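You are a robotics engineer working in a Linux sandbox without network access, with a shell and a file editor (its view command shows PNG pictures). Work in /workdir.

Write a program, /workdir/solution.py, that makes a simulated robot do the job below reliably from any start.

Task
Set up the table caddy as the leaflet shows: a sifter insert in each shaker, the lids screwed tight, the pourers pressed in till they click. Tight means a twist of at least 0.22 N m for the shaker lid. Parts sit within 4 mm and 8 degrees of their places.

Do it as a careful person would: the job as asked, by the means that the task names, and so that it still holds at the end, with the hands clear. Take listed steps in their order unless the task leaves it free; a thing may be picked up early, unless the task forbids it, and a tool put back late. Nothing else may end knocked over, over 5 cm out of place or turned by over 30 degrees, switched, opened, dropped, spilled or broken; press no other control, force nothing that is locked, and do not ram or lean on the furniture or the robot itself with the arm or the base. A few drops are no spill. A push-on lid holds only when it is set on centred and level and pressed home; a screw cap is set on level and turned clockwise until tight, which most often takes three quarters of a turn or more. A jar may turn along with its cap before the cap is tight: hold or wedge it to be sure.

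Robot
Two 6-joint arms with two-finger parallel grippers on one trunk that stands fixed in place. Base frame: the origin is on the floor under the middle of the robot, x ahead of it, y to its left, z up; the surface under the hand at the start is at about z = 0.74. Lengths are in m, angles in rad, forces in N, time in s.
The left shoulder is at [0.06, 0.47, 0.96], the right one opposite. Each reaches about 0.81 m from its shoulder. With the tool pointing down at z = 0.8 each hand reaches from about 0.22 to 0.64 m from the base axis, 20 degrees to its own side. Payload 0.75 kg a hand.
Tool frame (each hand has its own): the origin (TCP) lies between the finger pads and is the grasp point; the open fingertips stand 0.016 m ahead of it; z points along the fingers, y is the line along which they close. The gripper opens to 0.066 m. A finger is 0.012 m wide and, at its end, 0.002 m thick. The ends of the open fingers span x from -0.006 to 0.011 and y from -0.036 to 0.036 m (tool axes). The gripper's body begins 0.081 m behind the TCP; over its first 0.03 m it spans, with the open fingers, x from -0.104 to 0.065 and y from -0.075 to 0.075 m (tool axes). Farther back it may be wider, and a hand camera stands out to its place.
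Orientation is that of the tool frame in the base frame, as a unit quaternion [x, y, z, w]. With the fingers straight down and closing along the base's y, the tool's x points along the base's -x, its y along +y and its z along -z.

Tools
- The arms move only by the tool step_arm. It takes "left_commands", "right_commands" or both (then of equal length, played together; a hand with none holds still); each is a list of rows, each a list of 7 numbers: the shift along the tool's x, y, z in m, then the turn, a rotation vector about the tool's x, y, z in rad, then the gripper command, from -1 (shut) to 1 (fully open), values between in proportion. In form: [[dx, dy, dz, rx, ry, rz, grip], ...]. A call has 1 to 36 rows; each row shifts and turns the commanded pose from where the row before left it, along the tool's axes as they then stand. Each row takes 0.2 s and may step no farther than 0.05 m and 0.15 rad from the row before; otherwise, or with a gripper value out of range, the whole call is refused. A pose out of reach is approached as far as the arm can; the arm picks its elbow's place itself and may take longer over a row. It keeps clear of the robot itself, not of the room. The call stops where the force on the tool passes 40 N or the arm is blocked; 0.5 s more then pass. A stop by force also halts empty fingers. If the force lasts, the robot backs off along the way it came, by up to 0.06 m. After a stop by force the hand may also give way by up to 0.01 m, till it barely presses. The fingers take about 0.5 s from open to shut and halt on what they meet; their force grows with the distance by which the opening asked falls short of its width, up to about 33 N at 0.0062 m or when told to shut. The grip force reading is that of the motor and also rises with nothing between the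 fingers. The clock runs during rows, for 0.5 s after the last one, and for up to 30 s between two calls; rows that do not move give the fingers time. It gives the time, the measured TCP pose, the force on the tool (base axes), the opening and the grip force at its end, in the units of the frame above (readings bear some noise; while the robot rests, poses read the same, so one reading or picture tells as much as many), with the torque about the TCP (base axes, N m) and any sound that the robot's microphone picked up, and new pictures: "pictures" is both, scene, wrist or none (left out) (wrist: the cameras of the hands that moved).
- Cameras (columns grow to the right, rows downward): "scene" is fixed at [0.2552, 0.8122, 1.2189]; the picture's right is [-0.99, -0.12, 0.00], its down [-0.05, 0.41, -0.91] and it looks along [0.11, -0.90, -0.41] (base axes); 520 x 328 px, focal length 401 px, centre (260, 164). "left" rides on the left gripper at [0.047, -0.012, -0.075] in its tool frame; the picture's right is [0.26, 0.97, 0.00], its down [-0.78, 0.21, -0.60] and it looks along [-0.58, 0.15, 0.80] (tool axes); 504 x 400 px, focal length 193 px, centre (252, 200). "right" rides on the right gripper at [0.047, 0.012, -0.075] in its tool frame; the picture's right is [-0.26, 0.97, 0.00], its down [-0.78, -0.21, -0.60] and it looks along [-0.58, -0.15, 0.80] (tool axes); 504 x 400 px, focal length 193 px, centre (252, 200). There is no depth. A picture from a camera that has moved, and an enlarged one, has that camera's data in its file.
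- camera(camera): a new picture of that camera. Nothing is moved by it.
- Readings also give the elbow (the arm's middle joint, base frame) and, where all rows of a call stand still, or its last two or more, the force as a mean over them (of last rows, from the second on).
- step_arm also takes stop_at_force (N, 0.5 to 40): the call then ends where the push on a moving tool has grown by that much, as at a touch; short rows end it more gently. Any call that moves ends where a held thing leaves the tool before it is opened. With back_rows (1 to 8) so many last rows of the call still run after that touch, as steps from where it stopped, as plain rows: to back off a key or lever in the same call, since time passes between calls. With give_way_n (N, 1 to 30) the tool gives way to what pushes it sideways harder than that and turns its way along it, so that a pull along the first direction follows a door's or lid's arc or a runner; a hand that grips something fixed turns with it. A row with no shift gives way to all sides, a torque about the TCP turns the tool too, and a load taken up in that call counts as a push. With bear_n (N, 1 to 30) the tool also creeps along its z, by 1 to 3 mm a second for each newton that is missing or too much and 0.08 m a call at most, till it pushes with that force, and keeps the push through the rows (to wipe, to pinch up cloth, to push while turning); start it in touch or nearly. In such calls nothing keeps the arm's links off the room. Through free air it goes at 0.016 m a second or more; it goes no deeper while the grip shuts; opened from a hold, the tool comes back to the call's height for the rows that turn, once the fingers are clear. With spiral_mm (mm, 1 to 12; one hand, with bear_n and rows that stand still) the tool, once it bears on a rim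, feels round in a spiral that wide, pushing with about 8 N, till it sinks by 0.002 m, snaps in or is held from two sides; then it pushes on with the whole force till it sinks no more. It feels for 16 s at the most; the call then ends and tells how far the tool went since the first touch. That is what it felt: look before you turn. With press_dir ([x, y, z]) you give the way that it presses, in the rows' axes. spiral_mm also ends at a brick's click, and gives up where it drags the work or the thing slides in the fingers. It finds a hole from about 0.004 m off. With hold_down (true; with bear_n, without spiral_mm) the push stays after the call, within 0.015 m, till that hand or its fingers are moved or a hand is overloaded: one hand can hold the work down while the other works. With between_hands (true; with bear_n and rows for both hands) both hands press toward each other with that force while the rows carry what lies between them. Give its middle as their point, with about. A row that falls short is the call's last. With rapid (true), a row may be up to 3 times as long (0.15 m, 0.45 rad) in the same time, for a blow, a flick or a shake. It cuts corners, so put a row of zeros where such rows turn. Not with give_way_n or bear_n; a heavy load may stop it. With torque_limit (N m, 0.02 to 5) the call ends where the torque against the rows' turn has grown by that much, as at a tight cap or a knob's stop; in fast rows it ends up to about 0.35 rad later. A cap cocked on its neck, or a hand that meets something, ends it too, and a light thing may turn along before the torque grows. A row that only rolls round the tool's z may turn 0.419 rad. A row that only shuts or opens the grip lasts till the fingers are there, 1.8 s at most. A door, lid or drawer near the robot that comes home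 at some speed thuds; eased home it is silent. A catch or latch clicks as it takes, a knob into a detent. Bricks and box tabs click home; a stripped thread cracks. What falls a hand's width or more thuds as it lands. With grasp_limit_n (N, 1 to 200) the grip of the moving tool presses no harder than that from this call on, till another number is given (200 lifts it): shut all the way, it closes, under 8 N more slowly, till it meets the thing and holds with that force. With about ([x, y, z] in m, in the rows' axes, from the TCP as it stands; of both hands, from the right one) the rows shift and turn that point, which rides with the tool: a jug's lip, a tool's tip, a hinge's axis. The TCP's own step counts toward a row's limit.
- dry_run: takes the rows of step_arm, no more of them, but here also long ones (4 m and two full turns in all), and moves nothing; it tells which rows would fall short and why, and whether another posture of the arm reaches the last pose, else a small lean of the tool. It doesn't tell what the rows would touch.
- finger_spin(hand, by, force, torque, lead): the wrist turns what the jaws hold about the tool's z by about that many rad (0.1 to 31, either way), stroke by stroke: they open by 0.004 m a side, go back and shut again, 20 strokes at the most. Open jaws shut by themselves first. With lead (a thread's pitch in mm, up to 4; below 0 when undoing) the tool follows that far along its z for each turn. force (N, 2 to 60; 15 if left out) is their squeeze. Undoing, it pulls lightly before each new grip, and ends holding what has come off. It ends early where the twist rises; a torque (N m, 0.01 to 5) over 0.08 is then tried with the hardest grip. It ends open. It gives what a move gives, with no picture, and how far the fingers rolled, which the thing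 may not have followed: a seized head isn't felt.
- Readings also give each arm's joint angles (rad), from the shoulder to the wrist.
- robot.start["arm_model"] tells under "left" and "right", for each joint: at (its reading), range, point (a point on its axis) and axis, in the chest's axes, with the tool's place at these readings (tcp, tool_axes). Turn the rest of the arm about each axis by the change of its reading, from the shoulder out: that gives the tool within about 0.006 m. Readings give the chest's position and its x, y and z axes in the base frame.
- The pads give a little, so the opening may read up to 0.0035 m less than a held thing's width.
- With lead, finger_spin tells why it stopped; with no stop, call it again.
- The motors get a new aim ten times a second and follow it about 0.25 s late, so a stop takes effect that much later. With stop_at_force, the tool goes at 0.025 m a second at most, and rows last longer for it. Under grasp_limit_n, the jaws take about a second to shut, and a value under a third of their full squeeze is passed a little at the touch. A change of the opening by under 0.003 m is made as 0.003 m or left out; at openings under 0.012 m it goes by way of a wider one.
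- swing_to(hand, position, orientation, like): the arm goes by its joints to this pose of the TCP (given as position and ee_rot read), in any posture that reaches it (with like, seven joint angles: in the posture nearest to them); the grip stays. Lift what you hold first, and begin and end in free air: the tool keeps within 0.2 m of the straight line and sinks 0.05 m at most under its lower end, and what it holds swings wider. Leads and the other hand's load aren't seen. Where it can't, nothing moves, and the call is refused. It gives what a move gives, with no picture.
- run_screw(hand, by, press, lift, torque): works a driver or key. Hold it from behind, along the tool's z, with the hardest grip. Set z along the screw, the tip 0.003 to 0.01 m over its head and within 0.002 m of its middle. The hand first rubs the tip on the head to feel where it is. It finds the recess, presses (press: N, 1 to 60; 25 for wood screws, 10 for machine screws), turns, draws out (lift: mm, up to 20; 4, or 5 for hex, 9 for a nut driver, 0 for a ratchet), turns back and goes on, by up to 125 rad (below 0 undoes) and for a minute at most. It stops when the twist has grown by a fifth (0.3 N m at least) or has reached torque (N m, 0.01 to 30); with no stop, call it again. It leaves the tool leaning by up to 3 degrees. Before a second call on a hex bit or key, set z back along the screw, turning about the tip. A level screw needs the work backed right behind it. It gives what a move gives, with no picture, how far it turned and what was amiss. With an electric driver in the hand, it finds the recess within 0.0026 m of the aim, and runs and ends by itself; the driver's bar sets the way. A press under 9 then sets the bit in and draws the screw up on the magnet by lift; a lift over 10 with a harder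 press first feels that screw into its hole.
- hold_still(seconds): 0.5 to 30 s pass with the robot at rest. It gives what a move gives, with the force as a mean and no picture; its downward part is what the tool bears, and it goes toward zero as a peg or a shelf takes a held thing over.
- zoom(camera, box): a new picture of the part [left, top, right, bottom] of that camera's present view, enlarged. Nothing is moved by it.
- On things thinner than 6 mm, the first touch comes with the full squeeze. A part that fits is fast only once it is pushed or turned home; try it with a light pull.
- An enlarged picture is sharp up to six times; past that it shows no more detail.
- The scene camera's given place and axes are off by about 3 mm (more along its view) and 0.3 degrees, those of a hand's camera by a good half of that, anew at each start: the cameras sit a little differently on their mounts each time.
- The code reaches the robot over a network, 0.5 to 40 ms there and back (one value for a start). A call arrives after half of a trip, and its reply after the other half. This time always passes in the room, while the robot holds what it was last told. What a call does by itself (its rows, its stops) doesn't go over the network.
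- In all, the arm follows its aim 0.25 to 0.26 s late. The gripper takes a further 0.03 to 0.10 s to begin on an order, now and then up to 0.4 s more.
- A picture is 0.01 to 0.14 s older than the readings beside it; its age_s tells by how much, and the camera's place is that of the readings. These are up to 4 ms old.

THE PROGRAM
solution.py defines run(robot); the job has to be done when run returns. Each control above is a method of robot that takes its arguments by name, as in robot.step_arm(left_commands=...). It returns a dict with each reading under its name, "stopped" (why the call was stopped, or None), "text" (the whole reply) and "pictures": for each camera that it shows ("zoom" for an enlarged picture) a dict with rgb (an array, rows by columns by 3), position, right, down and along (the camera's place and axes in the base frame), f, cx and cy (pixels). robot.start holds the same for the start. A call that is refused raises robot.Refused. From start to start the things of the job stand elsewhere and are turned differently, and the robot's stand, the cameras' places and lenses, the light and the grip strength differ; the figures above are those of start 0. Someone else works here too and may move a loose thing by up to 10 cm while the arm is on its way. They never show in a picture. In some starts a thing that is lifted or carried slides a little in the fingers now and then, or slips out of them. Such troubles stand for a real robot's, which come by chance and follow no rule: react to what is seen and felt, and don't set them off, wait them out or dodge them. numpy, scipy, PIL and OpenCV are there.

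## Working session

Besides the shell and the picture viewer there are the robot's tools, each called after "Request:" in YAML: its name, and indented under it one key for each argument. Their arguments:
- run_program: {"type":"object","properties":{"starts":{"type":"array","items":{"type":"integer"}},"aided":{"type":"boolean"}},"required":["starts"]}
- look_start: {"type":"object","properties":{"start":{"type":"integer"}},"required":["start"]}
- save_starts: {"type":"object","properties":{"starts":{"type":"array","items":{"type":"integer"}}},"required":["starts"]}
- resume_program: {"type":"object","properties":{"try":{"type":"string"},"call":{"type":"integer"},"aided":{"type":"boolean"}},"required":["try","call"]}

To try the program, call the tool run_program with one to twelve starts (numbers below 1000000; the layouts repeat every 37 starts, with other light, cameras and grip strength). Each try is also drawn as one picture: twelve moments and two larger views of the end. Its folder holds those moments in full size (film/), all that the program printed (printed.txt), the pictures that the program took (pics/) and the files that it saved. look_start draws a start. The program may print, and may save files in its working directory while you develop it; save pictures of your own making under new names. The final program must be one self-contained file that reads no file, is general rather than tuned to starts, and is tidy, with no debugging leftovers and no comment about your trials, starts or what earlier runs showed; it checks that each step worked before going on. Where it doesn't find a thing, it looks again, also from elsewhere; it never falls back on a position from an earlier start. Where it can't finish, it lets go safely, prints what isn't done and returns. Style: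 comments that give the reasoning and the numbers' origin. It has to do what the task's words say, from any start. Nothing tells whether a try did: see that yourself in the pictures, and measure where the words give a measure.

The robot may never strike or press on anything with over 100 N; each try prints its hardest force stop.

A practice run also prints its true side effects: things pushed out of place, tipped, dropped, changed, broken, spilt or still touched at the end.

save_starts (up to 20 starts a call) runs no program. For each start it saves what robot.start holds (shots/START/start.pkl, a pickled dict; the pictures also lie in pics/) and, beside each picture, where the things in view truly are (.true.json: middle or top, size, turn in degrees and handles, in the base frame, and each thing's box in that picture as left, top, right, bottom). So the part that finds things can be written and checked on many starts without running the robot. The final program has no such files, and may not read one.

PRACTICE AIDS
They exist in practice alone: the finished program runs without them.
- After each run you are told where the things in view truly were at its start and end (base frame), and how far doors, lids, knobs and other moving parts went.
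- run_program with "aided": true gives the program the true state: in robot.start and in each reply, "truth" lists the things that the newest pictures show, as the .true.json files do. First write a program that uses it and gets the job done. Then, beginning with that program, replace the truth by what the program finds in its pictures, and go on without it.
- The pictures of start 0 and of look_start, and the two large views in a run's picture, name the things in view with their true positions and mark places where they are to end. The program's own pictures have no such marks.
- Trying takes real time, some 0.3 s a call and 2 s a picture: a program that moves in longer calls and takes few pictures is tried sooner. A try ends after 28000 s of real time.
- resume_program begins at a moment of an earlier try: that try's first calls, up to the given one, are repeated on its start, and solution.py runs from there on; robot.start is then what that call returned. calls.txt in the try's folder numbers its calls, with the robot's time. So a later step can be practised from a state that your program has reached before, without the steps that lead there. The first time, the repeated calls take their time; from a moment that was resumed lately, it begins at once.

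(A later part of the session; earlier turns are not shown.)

```bash
cd /workdir; cat src/50_shapes.py src/55_kinds.py src/61_watching.py
```

```text
# ---------------------------------------------------------------- the parts' shapes
# A shape is a list of short edge pieces. Its frame lies in the middle of its foot, z up.
# Measures are in mm here, taken from close pictures of the parts.

def ring(radius, count=20):
    a = np.arange(count) * 2 * np.pi / count
    return np.c_[np.cos(a), np.sin(a)] * radius * 2 / (1 + np.cos(np.pi / count))


def square(half, corner):
    """A square with rounded corners."""
    return np.array([(half - corner) * np.sqrt(2) * compass((k + 0.5) * np.pi / 2)[:2]
                     + corner * compass((k + j / 2) * np.pi / 2)[:2] for k in range(4) for j in range(3)])


def edge(a, b, normal, outward, paint, weight, beyond=None):
    """Pieces of about 9 mm. A face's edge shows while the face does; the edge between two
    faces of a round wall (`beyond` is the second) shows where it is the wall's outline."""
    count = max(1, int(round(norm(b - a) / 9)))
    return [(a + (b - a) * (k + 0.5) / count, unit(b - a), normal, outward,
             np.zeros(3) if beyond is None else beyond, paint, weight * norm(b - a) / count)
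            for k in range(count)]


def face(corners, paint, weight=1.0, hole=False):
    """A flat face or a mark on one; its corners go anticlockwise seen from outside."""
    corners = np.array(corners, float)
    following = np.roll(corners, -1, 0)
    normal = unit(np.cross(corners, following).sum(0))
    return sum((edge(a, b, normal, np.cross(unit(b - a), normal) * (-1 if hole else 1), paint, weight)
                for a, b in zip(corners, following)), [])


def level(outline, z):
    return np.c_[outline, np.full(len(outline), z)]


def wall(low, high, paint, weight=1.0, rims=(True, True)):
    """The wall between two outlines."""
    along = unit(np.roll(low, -1, 0) - low)
    normals = unit(np.cross(along, high - low))
    pieces = []
    for k, n in enumerate(normals):
        j, rise = (k + 1) % len(low), np.cross(n, along[k])
        pieces += edge(low[k], high[k], n, unit(n + normals[k - 1]), paint, weight, normals[k - 1])
        if rims[0]:
            pieces += edge(low[k], low[j], n, -rise, paint, weight)
        if rims[1]:
            pieces += edge(high[k], high[j], n, rise, paint, weight)
    return pieces


def block(outline, z0, z1, paint, top=None, weight=1.0):
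    low, high = level(outline, z0), level(outline, z1)
    return (wall(low, high, paint, weight, (True, False)) + face(high, top or paint, weight)
            + face(low[::-1], paint, weight))


def marks(left, right, low, high, distance, sides, paint, weight):
    """The same oblong mark on several upright sides, the first of them facing along y."""
    corners = np.array([[distance, left, low], [distance, right, low], [distance, right, high], [distance, left, high]])
    return sum((face(corners @ rot_z(np.pi / 2 + 2 * np.pi * k / sides).T, paint, weight) for k in range(sides)), [])


def tube(radius, z0, z1, paint, weight=1.0, rims=(False, False), count=20):
    return wall(level(ring(radius, count), z0), level(ring(radius, count), z1), paint, weight, rims)


def disc(radius, z, paint, weight=1.0, hole=False, at=(0, 0), count=20):
    return face(level(ring(radius, count) + at, z), paint, weight, hole)


def skyline(radius, z, paint, weight=1.0):
    """The top rim of a round wall, where it is the part's outline."""
    corners = level(ring(radius), z)
    return sum((edge(a, b, n, unit(n + UP), paint, weight, UP) for a, b in zip(corners, np.roll(corners, -1, 0))
                for n in [np.cross(unit(b - a), UP)]), [])


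def bottle_edges(label, contents, label_z, inner, filled, neck_z, height, neck, bore):
    return (marks(-15.3, 15.3, label_z - 8.1, label_z + 8.1, 22.6, 4, label, 2.0)
            + block(square(inner, 3.5), 3, filled, contents, weight=0.7)
            + tube(neck, neck_z, height, "glass", 0.3)
            + disc(neck, height, "glass", 0.3) + disc(bore, height, "glass", 0.3, True))


def insert_edges():
    return (tube(18, 7, 12.2, "white", 0.3, (True, False)) + disc(18.2, 12.5, "white", 0.5) + skyline(18.1, 12.6, "white")
            + disc(2.4, 12.5, "black", 4.0, count=6)
            + tube(14.7, 0, 3, "white", 0.4, (True, False)) + face(level(ring(15), 0)[::-1], "white", 0.5))


def lid_edges():
    return (tube(22.5, 0.5, 19, "black", 1.0, (True, False)) + disc(22.3, 19.6, "lid top")
            + face(level(ring(22.5), 0.5)[::-1], "black"))


def pot_edges():
    return (tube(15, 0, 42.5, "mirror", 0.5, (True, False)) + disc(14.8, 43, "steel")
            + face(level(ring(14.8), 0)[::-1], "mirror")
            + tube(11, 46, 61, "picks", 1.0, (True, True), 12))


def card_edges():
    """The sheet, its red band, and the stem and the bar of its number."""
    return (marks(-28, 28, 0, 100, 1, 2, "paper", 0.5) + marks(-28, 28, 93.2, 100, 1, 2, "red", 1.0)
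            + marks(3.5, 11.5, 44, 72, 1, 2, "red", 1.0) + marks(-15.5, 15.5, 36.5, 43, 1, 2, "red", 1.0))


def pourer_edges():
    """Its spout bends towards x."""
    knee, tip = level(ring(3.3, 8), 47), level(ring(2.5, 8) + (8.5, 0), 62.5)
    return (tube(12.3, 18.4, 26.5, "black", 1.0, (True, False)) + disc(12, 27.5, "black")
            + disc(7.8, 30.2, "steel", count=12)
            + wall(level(ring(4.3, 8), 33), knee, "mirror", 0.5, (False, False))
            + wall(knee, tip, "mirror", 0.5, (False, False)) + face(tip, "mirror"))


def caddy_edges():
    """The rim of its top and of each pocket."""
    def oblong(x, y, length, width):
        return level((np.array([(-1, -1), (1, -1), (1, 1), (-1, 1)]) * (length / 2, width / 2) + (x, y)) * 1000, 0)
    return face(oblong(0, 0, *CADDY_SIZE), "rim", 0.5) + sum((face(oblong(*p), "wood", hole=True) for p in PLACES.values()), [])


def on_leaflet(left, right, low, high):
    """An oblong on the leaflet, which leans back by 30 degrees; x points away from its reader."""
    return np.array([(v / 2, -u, v * 0.866) for u, v in [(left, low), (right, low), (right, high), (left, high)]])


def leaflet_edges():
    """The sheet, and its dark plan of the caddy."""
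    return face(on_leaflet(-212, 212, 3, 303), "paper", 0.3)[::3] + face(on_leaflet(38, 162, 15, 83), "brown")[::2]


# Each paint as close pictures show it: its hue in degrees (the heading of the first two
# `tones`), how widely that strays, the least and the most saturation, and whether it is darker
# (-1) or lighter (1) than what lies beside it. Glare pales a colour and the board tinges it.
PAINTS = {
    "red": (19, 0.2, 0.3, 3, -1), "flakes": (48, 0.25, 0.15, 3, 0), "red oil": (25, 0.3, 0.08, 3, 0),
    "green": (110, 0.16, 0.25, 3, -1), "oregano": (101, 0.16, 0.1, 3, 0), "olive": (90, 0.1, 0.08, 3, 0),
    "yellow": (77, 0.1, 0.42, 3, -1), "cheese": (80, 0.16, 0.06, 0.5, 0),
    "blue": (228, 0.16, 0.12, 3, -1), "salt": (76, 0.16, -0.15, 0.17, 0),
    "purple": (-27, 0.3, 0.12, 3, -1), "vinegar": (70, 0.16, -0.1, 0.4, 0),
    "white": (76, 0.16, -0.15, 0.16, 1), "black": (76, 0.16, -0.15, 0.6, -1),
    "lid top": (76, 0.16, -0.15, 0.17, 0), "steel": (70, 0.16, -0.15, 0.2, 1),
    "mirror": (70, 0.16, -0.15, 0.7, 0), "picks": (66, 0.1, 0.1, 0.7, 0),
    "paper": (65, 0.16, -0.15, 0.25, 0), "glass": (90, 0.16, -0.3, 0.6, 0),
    "brown": (42, 0.25, 0.05, 3, -1), "wood": (42, 0.25, 0.05, 3, 1), "rim": (42, 0.25, 0.05, 3, 0),
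}


def paint_table(paints):
    hue, *rest = np.float32([PAINTS[p] for p in paints]).T
    return np.array([np.cos(np.radians(hue)), np.sin(np.radians(hue)), *rest])


def likeness(colours, c, s, strays, least, most):
    """From 0 to 1: how well colours match a paint, whose hue has this cosine and sine."""
    along = colours[..., 0] * c + colours[..., 1] * s
    across = (colours[..., 1] * c - colours[..., 0] * s) / (0.035 + strays * abs(along))
    return np.clip(np.minimum(along - least, most - along) * 10 + 0.5, 0, 1) * np.exp(-0.5 * across ** 2)


class Shape:
    def __init__(self, pieces):
        points, along, normal, outward, beyond, paints, weight = zip(*pieces)
        self.along, self.normal, self.outward, self.beyond = np.float32([along, normal, outward, beyond])
        self.points, self.weight = np.float32(points) / 1000, np.float32(weight) / 1000
        self.paints = np.array(paints)
        self.looks, self.tone = np.split(paint_table(paints), [5])
        self.tone = self.tone[0]
        self.outline = self.beyond.any(1)
        self.middle = (self.points.min(0) + self.points.max(0)) / 2

    def squeezed(self, way, share):
        twin = copy.copy(self)
        twin.points = np.float32(self.points - np.outer(self.points @ way, way) * (1 - share))
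        return twin

    def showing(self, eyes):
        """How plainly each piece shows from these places (n, 3) in the shape's frame."""
        facing = eyes @ self.normal.T - (self.points * self.normal).sum(1)
        turns_away = facing * (eyes @ self.beyond.T - (self.points * self.beyond).sum(1)) < 0
        facing /= norm(eyes - self.middle)[:, None]
        return np.where(self.outline, turns_away, np.clip((facing - 0.1) * 2.5, 0, 1))

    def evidence(self, view, poses, straddle):
        """For each pose, the summed match of the pieces that show, and their summed weight.

        A piece matches where its paint lies `straddle` m inside it and another colour outside."""
        local = np.float32(inv(view.T)) @ poses
        weight = self.showing(-np.einsum("kji,kj->ki", local[:, :3, :3], local[:, :3, 3])) * self.weight
        shown = np.flatnonzero(weight)
        k, n = np.divmod(shown, len(self.weight))
        ends = []  # pixels as complex numbers
        for s in (0, straddle):
            points = np.vstack([(self.points + np.float32(s) * self.outward).T, np.ones_like(self.weight)])
            x, y, z = ((local[:, axis] @ points).take(shown) for axis in range(3))
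            ends.append((x + 1j * y) * (np.float32(view.f) / np.maximum(z, 1e-4)) + complex(*view.centre))
        across = ends[1] - ends[0]
        across *= np.maximum(1.7 / (abs(across) + 1e-6), 1)  # a picture blurs an edge over 3 pixels
        sides = [uv.view(np.float32).reshape(-1, 2) for uv in (ends[0] - across, ends[0] + across)]
        weight = weight.take(shown) * sample(view.free, sides[0], True) * sample(view.free, sides[1], True)
        inside, outside = map(view.colours, sides)
        step, tone = inside - outside, self.tone[n]
        contrast = np.hypot(step[:, 0], step[:, 1]) + np.where(tone, tone * step[:, 2], abs(step[:, 2]))
        match = likeness(inside, *self.looks.take(n, 1)) * np.clip(contrast * 4 - 0.15, 0, 1)
        return np.bincount(k, weight * match, len(poses)), np.bincount(k, weight, len(poses))

    def match(self, views, poses, straddle, count=8):
        """From 0 to 1: how well the sharpest few views show this shape at each pose."""
        middles, poses = poses[:, :3, :3] @ self.middle + poses[:, :3, 3], np.float32(poses)
        cells, cell_of = np.unique(np.round(middles / 0.015) @ [1, 1j, 1e-3], return_index=True, return_inverse=True)[1:]
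        best = sharpest(views, middles[cells], count)
        good, seen = np.zeros(len(poses)), np.full(len(poses), 0.15 * self.weight.sum())
        batch = 200000 // len(self.weight)
        for view, chosen in zip(views, best):
            used = np.flatnonzero(chosen[cell_of])
            for k in range(0, len(used), batch):
                some = used[k:k + batch]
                a, b = self.evidence(view, poses[some], straddle)
                good[some] += a
                seen[some] += b
        return good / seen

    def snap(self, view, T, reach):
        """Finds the pieces within `reach` m. Returns them, their pixels, normals and the pixels' size."""
        size, R = view.pixel_size(apply(T, self.middle)), T[:3, :3].T
        n = (self.showing(apply(inv(T), view.eye)[None])[0] > 0.3) & view.sees(apply(T, self.points))
        n &= self.paints != "picks"  # they have no sharp outline
        if reach > 0.0015:
            n &= self.paints != "glass"  # too faint to be told from other edges nearby
        if not n.any():
            return np.zeros((0, 3)), np.zeros((0, 2)), np.zeros((0, 2)), size
        uv, normal, strength = view.snap(apply(T, self.points[n]), self.outward[n] @ R, self.along[n] @ R,
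                                         max(reach / size, 1.5), self.tone[n])
        ok = strength > 0.04
        return self.points[n][ok], uv[ok], normal[ok], size

    def fit(self, views, T, sigma, reaches=(0.003, 0.002, 0.001)):
        return fit_edges([(self, T, v) for v in views], apply(T, self.middle), sigma, reaches) @ T


def fit_edges(members, middle, sigma, reaches=(0.003, 0.002, 0.001), x=np.zeros(6)):
    """The one move that lays the edges of all members (shape, pose, view) on their pictures'.

    sigma tells how far they may shift and turn about `middle`; reaches, how far to look in each round."""
    def move(x):
        return nudged(pose(middle), x) @ pose(-middle)

    def residual(x):
        M = move(x)
        return np.concatenate([((v.project(apply(M @ T, p)) - uv) * normal).sum(1) * size
                               for (_, T, v), (p, uv, normal, size) in zip(members, edges)])

    for reach in reaches:
        edges = [shape.snap(v, move(x) @ T, reach) for shape, T, v in members]
        x = robust_fit(residual, sigma, reach / 2, x)[0]
    return move(x)
# ---------------------------------------------------------------- the kinds of parts

def tilted(angle, count):
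    """Tipped by an angle towards each of several headings."""
    return [rot_z(a) @ rot_y(angle) for a in np.arange(count) * 2 * np.pi / count]


def turned(period, count):
    return [rot_z(a) for a in np.arange(count) * period / count]


def sketch(edges, count=48):
    """A few pieces that stand for them all in a first, wide search."""
    edges = [e for e in edges if e[5] != "glass" and (not e[4].any() or e[4][2] == 1)]
    total = np.cumsum([e[6] for e in edges])
    picked = np.unique(np.searchsorted(total, (np.arange(count) + 0.5) / count * total[-1]))
    return [(*edges[k][:6], total[-1] / len(picked)) for k in picked]


class Kind:
    """solids: (outline, from, to) in mm, which together hold the part.
    period: the turn about z after which it is the same again; 0 for a round part.
    key: a paint that few other things have. stances: the ways it may stand or lie.
    sure: a match that only the true part reaches; other places stay under 0.7 of it."""

    def __init__(self, name, edges, solids, period, key, stances, sure, sunk=22):
        self.name, self.period, self.key, self.stances, self.sure = name, period, key, stances, sure
        self.shape, self.sketch = Shape(edges), Shape(sketch(edges))
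        # What still shows once it is in its place.
        self.seated = Shape([e for e in edges if e[0][2] > sunk])
        self.solids = [np.vstack([level(outline, z0), level(outline, z1)]) / 1000 for outline, z0, z1 in solids]
        self.hull = np.vstack(self.solids)
        self.height = self.hull[:, 2].max()
        self.middle = UP * self.height / 2
        self.radius = norm(self.hull - self.middle).max()


# A bottle is square with cut corners. It stands, lies on a side, or lies on a cut corner.
BODY = np.array([(22.5, 17.5), (17.5, 22.5), (-17.5, 22.5), (-22.5, 17.5)])
BODY = np.vstack([BODY, -BODY])
BOTTLE_STANCES = [turned(np.pi / 2, 6), tilted(np.pi / 2, 24), [R @ rot_z(np.pi / 4) for R in tilted(np.pi / 2, 24)]]


def shaker(name, label, contents):
    return Kind(name, bottle_edges(label, contents, 34.2, 21.3, 51.5, 65, 78, 19, 16),
                [(BODY, 0, 60), (ring(19, 12), 60, 78)], np.pi / 2, label, BOTTLE_STANCES, 0.4)


def cruet(name, label, contents):
    return Kind(name, bottle_edges(label, contents, 63, 20.6, 79, 106, 122, 12.2, 8.7),
                [(BODY, 0, 90), (ring(19, 12), 90, 100), (ring(12.2, 12), 100, 122)], np.pi / 2, label,
                BOTTLE_STANCES, 0.4)


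SHAKERS = [shaker("chilli flakes", "red", "flakes"), shaker("oregano", "green", "oregano"),
           shaker("cheese", "yellow", "cheese"), shaker("salt", "blue", "salt")]
CRUETS = [cruet("olive oil", "green", "olive"), cruet("chilli oil", "red", "red oil"),
          cruet("vinegar", "purple", "vinegar")]
# Lids and inserts that have slid off the board lean on its edge.
INSERT = Kind("insert", insert_edges(), [(ring(15, 12), 0, 7.4), (ring(18, 12), 7.4, 13)], 0, None,
              [[np.eye(3)], tilted(0.8, 12)], 0.55, 7)
LID = Kind("lid", lid_edges(), [(ring(23, 12), 0, 20)], 0, None, [[np.eye(3)], tilted(0.53, 12)], 0.65, -1)
POT = Kind("toothpicks", pot_edges(), [(ring(15, 12), 0, 44), (ring(12, 12), 44, 62)], 0, None,
           [[np.eye(3)], tilted(np.pi / 2, 18), tilted(0.55, 8)], 0.45)
CARD = Kind("card", card_edges(), [(np.array([(28, 1), (-28, 1), (-28, -1), (28, -1)]), 0, 100)], np.pi, None,
            [turned(np.pi, 18)], 0.3)
POURER = Kind("pourer", pourer_edges(), [(ring(8.5, 12), 0, 18), (ring(12.1, 12), 18, 30), (ring(8, 8) + (3.5, 0), 30, 64)],
              2 * np.pi, None, [[np.eye(3)]], 0.45, 17)
WANTED = {**dict.fromkeys(SHAKERS + CRUETS, 1), LID: 4, INSERT: 4, POURER: 3, CARD: 1, POT: 1}
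CADDY, LEAFLET = Shape(caddy_edges()), Shape(leaflet_edges())
# ---------------------------------------------------------------- close looks at known things
FIXED = 1e-4  # a sigma that holds an unknown in its place


def without_nearer(view, parts, middle=None):
    """A copy of a view less the parts that stand nearer than a place, or less all of them."""
    view = view.copy()
    limit = np.inf if middle is None else norm(middle - view.eye) - 1e-4
    hide([view], [s for p in parts if norm(p.middle - view.eye) < limit for s in p.solids])
    return view


def agreement(members, moves, straddle):
    """From 0 to 1 for each move: how well the members (shape, pose, view) show after it."""
    good, seen = np.hstack([sum(np.array(shape.evidence(view, np.float32(some @ T), straddle)) for shape, T, view in members)
                            for some in np.array_split(moves, len(moves) // 600 + 1)])
    return good / (seen + 0.02)


def locate(members, middle, search, sigma):
    """Tries a grid of shifts and turns as wide as `search`, then fits. Returns the match and the move."""
    twists = grid(*(span(far, step) for far, step in zip(search, [0.0025] * 3 + [0.05] * 3)))
    moves = pose(middle + twists[:, :3], Rotation.from_rotvec(twists[:, 3:]).as_matrix()) @ pose(-middle)
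    scores = agreement(members, moves, 0.003) * (1 - 0.002 * norm(twists / sigma) ** 2)
    move = fit_edges(members, middle, sigma, x=twists[scores.argmax()])
    return agreement(members, move[None], 0.002)[0], move


def locate_part(world, part, views):
    """A part that rests on something. Returns the match and its pose."""
    leans = 0.1 < abs(part.pose[2, 2]) < 0.99
    turns = bool(part.kind.period) or part.pose[2, 2] < 0.99
    members = [(part.shape, part.pose, without_nearer(v, world.parts, part.middle)) for v in views]
    tips = 0.15 * leans * abs(part.pose[:2, 0]).round() * (part.kind is CARD)  # about its foot, in a wide pocket
    match, move = locate(members, part.middle, [0.0075, 0.0075, 0, *tips, 0.15 * turns],
                         [0.004, 0.004, 0.001, *[0.08 if leans else FIXED] * 2, 0.08 if turns else FIXED])
    return match, move @ part.pose


def locate_held(arm, view, widen=1):
    """The pads fix a part across the fingers, but it may slide and pivot between them.
    Returns the match and the tool's pose in the part's frame."""
    view = view.copy()
    view.T = inv(arm.pose) @ view.T
    T, shape = inv(arm.hold), arm.load.kind.shape
    if arm.load.kind is POURER:  # its rubber gives
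        shape = shape.squeezed(T[1, :3], min(arm.gap / arm.width, 1))
    match, move = locate([(shape, T, view)], UP * PAD, np.multiply([0.0075, 0, 0.0075, 0, 0.2, 0], widen),
                         [0.003 * widen, 0.001, 0.003 * widen, 0.015, 0.08 * widen, 0.015])
    return match, inv(move @ T)


def locate_caddy(world, views, middle):
    """The caddy with all that sits in it. Returns the match and its pose as these views have it;
    its height and tilt take up what error the arm still has in this posture."""
    members = [(CADDY, world.caddy, without_nearer(v, world.parts)) for v in views]
    members += [(p.shape, p.pose, without_nearer(v, world.parts, p.middle)) for v in views for p in world.parts if p.done]
    match, move = locate(members, middle, [0.005, 0.005, 0, 0, 0, 0.05], [0.004, 0.004, 0.0012, 0.006, 0.006, 0.03])
    return match, move @ world.caddy


def find_caddy(world, views, middle):
    """For a caddy that may have slid by 0.1 m and turned. Returns the match and its pose.
    A shift by one pocket looks much alike, so the best few places are compared with its parts in it."""
    last = world.caddy
    tries = grid(span(0.11, 0.005), span(0.11, 0.005), span(0.4, 0.05))
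    poses = pose(last[:3, 3] + tries * [1, 1, 0], rot_z(tries[:, 2] + heading(last[:, 0])))
    scores, found = CADDY.match(views, poses, 0.005), []
    for _ in range(3):
        k = scores.argmax()
        world.move_caddy(poses[k])
        found.append(locate_caddy(world, views, middle))
        scores[norm(tries - tries[k]) < 0.06] = 0
    world.move_caddy(last)
    return max(found, key=lambda f: f[0])


def seating_error(world, part, views):
    """The match of a part in its seat, and the twist from where it belongs to where it is."""
    members = [(part.shape, part.pose, without_nearer(v, world.parts, part.middle)) for v in views]
    match, move = locate(members, part.middle, [0, 0, 0.005, 0, 0, 0], [0.002, 0.002, 0.004, 0.08, 0.08, 0.08 if part.kind.period else FIXED])
    return match, between(pose(part.middle), move @ pose(part.middle))
```

```bash
cd /workdir; cat src/58_world.py src/62_hand.py; cat dev/hd.py
```

```text
# ---------------------------------------------------------------- what stands where
TRAY_Z, TRAY_SIZE = 0.758, np.array([0.13, 0.195])
POCKET_DEPTH = 0.020
HOLDERS = {CARD: grid([-0.04, 0.04], [-0.011, 0.011], [0.012]), POURER: level(ring(0.012, 8), 0.018)}  # on the tray
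MAP_CORNER, MAP_STEP, MAP_SHAPE = np.array([0.0, -0.9]), 0.003, (360, 600)
MARGINS = (0.002, 0.005, 0.010, 0.020)  # room kept to the side, from the least to the wanted


def past_edge(T, size, points):
    """How far points lie outside a level oblong; below zero within it."""
    return (abs(apply(inv(T), points)[..., :2]) - size / 2).max(-1)


class Part:
    """A part of the job. `seat` is the place that it sits in; it is `done` once it stays there."""

    def __init__(self, kind, T):
        self.kind, self.pose, self.seat, self.done = kind, T, None, False
        self.turned, self.tight = 0.0, False  # for a lid
        self.failed = []  # tool poses at which taking it has gone wrong
        self.trusted = False  # whether a search has shown it where a close look did not

    @property
    def middle(self):
        return apply(self.pose, self.kind.middle)

    @property
    def shape(self):
        return self.kind.seated if self.seat else self.kind.shape

    @property
    def solids(self):
        return [apply(self.pose, s) for s in self.kind.solids]


class Seat:
    """A place that takes a part: a pocket of the caddy, or the top of what sits in the seat `below`."""

    def __init__(self, world, kind, below=None):
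        self.world, self.kind, self.below = world, kind, below
        # How far the part's foot goes down past the mouth. A lid comes onto the insert's flange.
        self.depth = {INSERT: 0.0074, LID: 0.0106, POURER: 0.0178}.get(kind, POCKET_DEPTH)
        if below is None:
            self.name, self.local = kind.name, pose([*PLACES[kind.name][:2], 0])
        else:
            self.name, self.local = below.name, shifted(below.local, UP * (below.kind.height - below.depth))

    @property
    def mouth(self):
        """The part's pose as its foot is about to go in."""
        return self.world.caddy @ self.local

    @property
    def pose(self):
        return shifted(self.mouth, -UP * self.depth)

    @property
    def occupant(self):
        return next((p for p in self.world.parts if p.seat is self), None)

    @property
    def under(self):
        return [] if self.below is None else [self.below.occupant] + self.below.under

    @property
    def filled(self):
        return self.occupant is not None and self.occupant.done

    @property
    def finished(self):
        return self.filled and (self.kind is not LID or self.occupant.tight)


class Heights:
    """How high the things reach over each spot of the table, widened by each of the MARGINS."""

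    def __init__(self, solids, sill):
        self.sill = sill
        heights = np.zeros(MAP_SHAPE, np.float32)
        for corners in sorted(solids, key=lambda s: s[:, 2].max()):
            cells = np.round(((corners[:, :2] - MAP_CORNER) / MAP_STEP - 0.5) * 16).astype(np.int32)
            cv2.fillConvexPoly(heights, cv2.convexHull(cells[:, ::-1].copy()), float(corners[:, 2].max()), shift=4)
        self.plain = heights.ravel()
        self.wide = []
        for margin in MARGINS:  # filling has already added half a cell
            n = int(margin / MAP_STEP)
            disc = norm(grid(span(n, 1), span(n, 1))) <= n + 0.3
            self.wide.append(cv2.dilate(heights, disc.reshape(2 * n + 1, -1).astype(np.uint8)).ravel())

    @staticmethod
    def cells(x, y):
        i = np.clip((x - MAP_CORNER[0]) / MAP_STEP, 0, MAP_SHAPE[0] - 1).astype(np.int32)
        j = np.clip((y - MAP_CORNER[1]) / MAP_STEP, 0, MAP_SHAPE[1] - 1).astype(np.int32)
        return i * MAP_SHAPE[1] + j

    def room(self, poses, points, spare=0.0):
        """How many of the MARGINS a body keeps at each pose; `spare` is its room beneath."""
        points = np.float32(np.c_[points, np.ones(len(points))].T)
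        kept = np.zeros(len(poses), int)
        for k in range(0, len(poses), 1000):
            x, y, z = (np.float32(poses[k:k + 1000, axis]) @ points for axis in range(3))
            z[(y < self.sill) & (abs(z - 1.017) < 0.035)] = 0  # the window's sill juts out of the wall
            cells, z = self.cells(x, y), z - np.float32(spare)
            kept[k:k + 1000] = sum((wide.take(cells) < z).all(1) for wide in self.wide)
        return kept


class World:
    """Poses of the board's top, the caddy, the tray and the leaflet; and the parts."""

    def __init__(self, board, caddy):
        self.board, self.caddy = board, caddy
        self.tray = self.leaflet = None
        self.first_caddy = caddy
        self.holders, self.parts = [], []  # holders: (kind, the pose of a part that stands in it)
        self.doubts = []  # blocks in which a lost part may stand
        shakers, cruets = ([Seat(self, kind) for kind in kinds] for kinds in (SHAKERS, CRUETS))
        inserts = [Seat(self, INSERT, seat) for seat in shakers]
        # The leaflet's steps, in its order.
        self.steps = [shakers, inserts, [Seat(self, LID, seat) for seat in inserts], [Seat(self, POT)],
                      [Seat(self, CARD)], cruets, [Seat(self, POURER, seat) for seat in cruets]]

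    def move_caddy(self, T):
        """It stays level on the board, and takes its parts along."""
        move = flat_pose(*T[:2, 3], heading(T[:, 0]), CADDY_Z) @ inv(self.caddy)
        for part in self.parts:
            if self.on_caddy(part.pose):
                part.pose = move @ part.pose
        self.caddy = move @ self.caddy

    def on_caddy(self, T):
        return past_edge(self.caddy, CADDY_SIZE, T[:3, 3]) < -0.003

    def of(self, *kinds):
        return [p for p in self.parts if p.kind in kinds]

    @property
    def lacking(self):
        return [kind for kind, count in WANTED.items() if len(self.of(kind)) < count]

    def is_free(self, name):
        return not any(p.seat and p.seat.name == name for p in self.parts)

    def caddy_solid(self, top=0.0):
        return apply(self.caddy, grid([-0.145, 0.145], [-0.08, 0.08], [BOARD_Z - CADDY_Z, top]))

    def furniture(self):
        """The room's measures are counted from the board's middle, as pictures of it give them."""
        solids = [apply(self.board, s) for s in (
            grid([-0.21, 1], [-1, 1], [TABLE_Z - BOARD_Z]),
            grid([-0.16, 0.16], [-0.44, 0.44], [0]),
            grid([-1, 1], [-1, -0.6], [2]),  # the wall
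            grid([0.05, 0.35], [0.54, 0.85], [0.06]))]  # the towel
        solids.append(grid([0, 0.13], [-0.3, 0.3], [2]))  # the robot's own trunk
        if self.tray is not None:
            solids.append(apply(self.tray, grid(*np.outer(TRAY_SIZE / 2, [-1, 1]), [0])))
        if self.leaflet is not None:  # as steps, and as a block over its stand
            solids += [apply(self.leaflet, grid([x - 0.01, 0.22], [-0.215, 0.215], [1.73 * x + 0.005]))
                       for x in np.arange(1, 16) / 100]
        return solids + [apply(T, HOLDERS[kind]) for kind, T in self.holders] + self.doubts

    def heights(self, *without, caddy_top=0.0):
        return Heights(self.furniture() + [self.caddy_solid(caddy_top)]
                       + [s for p in self.parts if p not in without for s in p.solids], self.board[1, 3] - 0.545)
# ---------------------------------------------------------------- the hand and its grasps
PAD = 0.012  # the pads grip best this far ahead of the TCP
STAND_OFF = 0.075  # the hand looks at a part from this far back along its fingers


def wire_box(x, y, z, step=0.016):
    """Points along the edges of a box."""
    axes = [np.linspace(a, b, int((b - a) / step) + 2) for a, b in (x, y, z)]
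    points = grid(*axes)
    return points[sum(np.isin(points[:, k], axes[k][[0, -1]]) for k in range(3)) > 1]


# Rail, camera, the housing opposite and the wrist, in tool axes, from pictures of the gripper.
HAND_BODY = np.vstack([wire_box((-0.024, 0.024), (-0.079, 0.079), (-0.09, -0.056)),
                       wire_box((0.035, 0.068), (-0.026, 0.026), (-0.10, -0.064)),
                       wire_box((-0.108, -0.03), (-0.028, 0.028), (-0.146, -0.086), 0.025),
                       wire_box((-0.033, 0.033), (-0.033, 0.033), (-0.23, -0.11), 0.04)])
FOREARM_BODY = np.array([(x, y, z) for x in np.arange(-0.27, 0, 0.03) for y in (-0.04, 0, 0.04) for z in (-0.07, 0.04)])


def hand_points(gap):
    """The hand as points. A finger widens and thickens from its tip to its root."""
    z = np.array([0.016, 0.010, 0.003, -0.005, -0.014, -0.024, -0.036, -0.05])
    half, thick = 0.0068 + 0.19 * (0.016 - z), 0.0025 + 0.53 * (0.016 - z)
    return np.vstack([np.c_[half * a, side * (gap / 2 + thick * b), z] for side in (1, -1)
                      for a, b in ((-1, 0), (1, 0), (-0.85, 1), (0, 1), (0.85, 1))] + [HAND_BODY])


def body_points(kind):
    """A part as points, a centimetre or two apart."""
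    return np.vstack([np.linspace(*np.split(s, 2), int(np.ptp(s[:, 2]) / 0.015) + 2).reshape(-1, 3) for s in kind.solids])


def backed(T, by):
    """Tool poses drawn back along the fingers."""
    return T @ pose(-UP * by)


def grasp(z, yaw, lean):
    """The tool in a part's frame: its pads level with each other at height z, its fingers leaning."""
    return backed(pose(UP * z, tool_axes(yaw, lean, yaw)), PAD)


def pierces(kind, points):
    """Whether any of each set of points (..., n, 3), in the part's frame, lies within the part."""
    hit = False
    for solid in kind.solids:
        outline = solid[:len(solid) // 2]
        normals = np.cross(unit(np.roll(outline, -1, 0) - outline), UP)
        inside = (points @ normals.T - (outline * normals).sum(1)).max(-1) < 0.001
        hit = hit | (inside & (points[..., 2] > solid[0, 2] - 0.003) & (points[..., 2] < solid[-1, 2] + 0.003)).any(-1)
    return hit


class Grasps:
    """The ways to hold one kind of part. `poses` has a row for each, with all its equal turns.

    bands: (height of the pads, width there, headings, cost)."""

    def __init__(self, kind, bands, most_lean):
        turns = [pose(R=R) for R in (turned(2 * np.pi, round(2 * np.pi / kind.period)) if kind.period else turned(2 * np.pi, 24))]
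        poses, self.width, self.cost = [], [], []
        for z, width, yaws, cost in bands:
            for yaw, lean in itertools.product(yaws, span(most_lean, 0.15)):
                # The insert's flange is only just thicker than the fingertips' corners reach down.
                G = grasp(z + (0.006 * abs(np.sin(lean)) if kind is INSERT else 0), yaw, lean)
                if not pierces(kind, np.array([apply(backed(G, b), hand_points(width + 0.004)) for b in (0, 0.02)])).any():
                    poses.append(turns @ G)
                    self.width.append(width)
                    # A slight lean with the camera beneath gives the best view.
                    self.cost.append(cost + 0.8 * abs(lean - 0.25) + 0.3 * (lean < 0))
        self.poses, self.width, self.cost = np.array(poses), np.array(self.width), np.array(self.cost)
        # At a seat, a hand that leans far sees little, and its camera comes close to the neighbours.
        self.seat_cost = 10 * np.maximum(np.arccos(-self.poses[:, 0, 2, 2].clip(-1, 1)) - 0.6, 0)


def bottle_grasps(kind, heights, neck_z, neck):
    """By two sides, by two cut corners, or by the neck. Low grips are only for moving it about."""
    return Grasps(kind, [(z, 0.045, [0], cost) for z, cost in heights]
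                  + [(z, 0.0566, [np.pi / 4], cost + 1.5) for z, cost in heights]
                  + [(neck_z, neck, np.arange(4) * np.pi / 8, 1.5)], 2.7)


GRASPS = {
    **dict.fromkeys(SHAKERS, bottle_grasps(SHAKERS[0], [(0.044, 0), (0.032, 0.3), (0.016, 0.8)], 0.071, 0.038)),
    **dict.fromkeys(CRUETS, bottle_grasps(CRUETS[0], [(0.073, 0), (0.056, 0.2), (0.038, 0.4), (0.018, 1)], 0.113, 0.0244)),
    INSERT: Grasps(INSERT, [(0.009, 0.036, [0], 0)], 1.5),
    LID: Grasps(LID, [(0.012, 0.046, [0], 0)], 1.5),
    POT: Grasps(POT, [(0.035, 0.03, [0], 0), (0.018, 0.03, [0], 0.5)], 2.7),
    CARD: Grasps(CARD, [(0.075, 0.002, [0], 0)], 1.2),
    POURER: Grasps(POURER, [(0.024, 0.0242, np.arange(24) * np.pi / 12, 0)], 1.35),
}


def opening_for(width):
    return np.clip(width + 0.014, 0.026, FULL_GAP)


def grips(kind, width, gap):
    """Whether this gap is right for a grip. The pads give by 3.5 mm, a pourer's rubber by 9 mm more."""
    return max(width - (0.012 if kind is POURER else 0.0045), NO_GAP) < gap < width + 0.003


# What it costs to keep none, one, ... or all of the MARGINS.
CRAMPED = np.array([np.inf, 4.0, 1.5, 0.5, 0.0])
# Within EASE of its range's end a joint costs more and more: a stretched arm is soft and
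# inexact, and a straight wrist makes the two rolls whirl.
EASE, STRAIN = np.array([0.2, 0.15, 0.6, 0.6, 0.4, 0.35]), np.array([2, 2, 4, 2, 3, 3])


def strain(arm, poses):
    q = arm.inverse(poses) - arm.errors[:6]
    slack = np.nan_to_num(np.minimum(q - JOINT_LOW, JOINT_HIGH - q), nan=-1)
    return np.where((slack > 0).all(-1), np.clip(1 - slack / EASE, 0, 1) ** 2 @ STRAIN, np.inf)


def effort(arm, heights, poses, gap, backs=(0,)):
    """The cost of having the tool at each pose, and at these distances back from it."""
    cost = np.maximum(strain(arm, poses), strain(arm, backed(poses, backs[-1])))
    kept = np.full(len(poses), len(MARGINS)) * np.isfinite(cost)
    for back in backs:
        k = np.flatnonzero(kept)
        kept[k] = np.minimum(kept[k], heights.room(backed(poses[k], back), hand_points(gap), 0.002))
    k = np.flatnonzero(kept)
    kept[k] = np.minimum(kept[k], heights.room(arm.links(arm.inverse(poses[k]))[0], FOREARM_BODY, 0.005))
    return cost + CRAMPED[kept]


def grasp_efforts(arms, heights, kind, poses, usable=True, backs=(0, 0.02, 0.045, STAND_OFF)):
    """The cost for each pose of a part, arm, grasp and turn of that grasp."""
    grasps = GRASPS[kind]
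    cost = np.full((len(poses), len(arms)) + grasps.poses.shape[:2], np.inf, np.float32)
    usable = np.broadcast_to(usable, cost.shape[1:3])
    for a, arm in enumerate(arms):
        for width in np.unique(grasps.width):
            g = np.flatnonzero((grasps.width == width) & usable[a])
            for k in range(0, len(poses) if len(g) else 0, 16):
                tools = poses[k:k + 16, None, None] @ grasps.poses[g]
                some = np.full(tools.shape[:3], np.inf)
                down = tools[..., 2, 2] < 0.1
                some[down] = effort(arm, heights, tools[down], opening_for(width), backs)
                cost[k:k + 16, a, g] = some
    return cost


def cheapest(cost):
    """Of each grasp's turns: the least cost, and which turn has it."""
    return cost.min(-1), cost.argmin(-1)
from rp import *
import glob
class Fake:
    def __init__(s,v,kind,hold,gap,w): s.pose,s.hold,s.load,s.gap,s.width=v.tool,hold,Part(kind,np.eye(4)),gap,w
def helds(pat,first=True,kinds=None):
    for d in sorted(sum((glob.glob('/workdir/runs/'+p+'_*') for p in pat.split(',')),[])):
        run=os.path.basename(d);job=ck(run,300 if '037' in run or '039' in run else 200)
        for leg in legs(run):
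            if kinds and leg['kind'].name not in kinds: continue
            ev=[e for e in leg['ev'] if e[1]=='held' and 'wide' not in e[2]]
            for c,_,l in ev[:1 if first else 3]:
                arm=[a for a in job.arms if a.name==leg['arm']][0];gap=float(l.split()[-1])
                if gap<.0004: continue
                yaw=np.pi/4 if abs(leg['w']-.0566)<1e-3 else 0
                yield dict(run=run,c=c,kind=leg['kind'],v=vw(run,c,arm,gap),hold=grasp(leg['z'],yaw,leg['lean']),gap=gap,w=leg['w'],leg=leg,log=l,arm=arm,neck=leg['kind'].period==np.pi/2 and leg['w']<.04)
def show(h,shape,hold,n=230,r=None):
    T=h['v'].tool@inv(hold);im=crop(h['v'],apply(T,h['kind'].middle),r or h['kind'].radius+.008,n,shape,T)[...,::-1].copy()
    cv2.putText(im,'%s:%d'%(h['run'].split('t')[-1],h['c']),(2,12),0,.4,(0,255,0),1);return im
if __name__=='__main__':
    L=[show(h,h['kind'].shape,h['hold'],190) for h in helds(sys.argv[1],True,sys.argv[2:])];print(len(L));tile(L[:42],7,.9)
```

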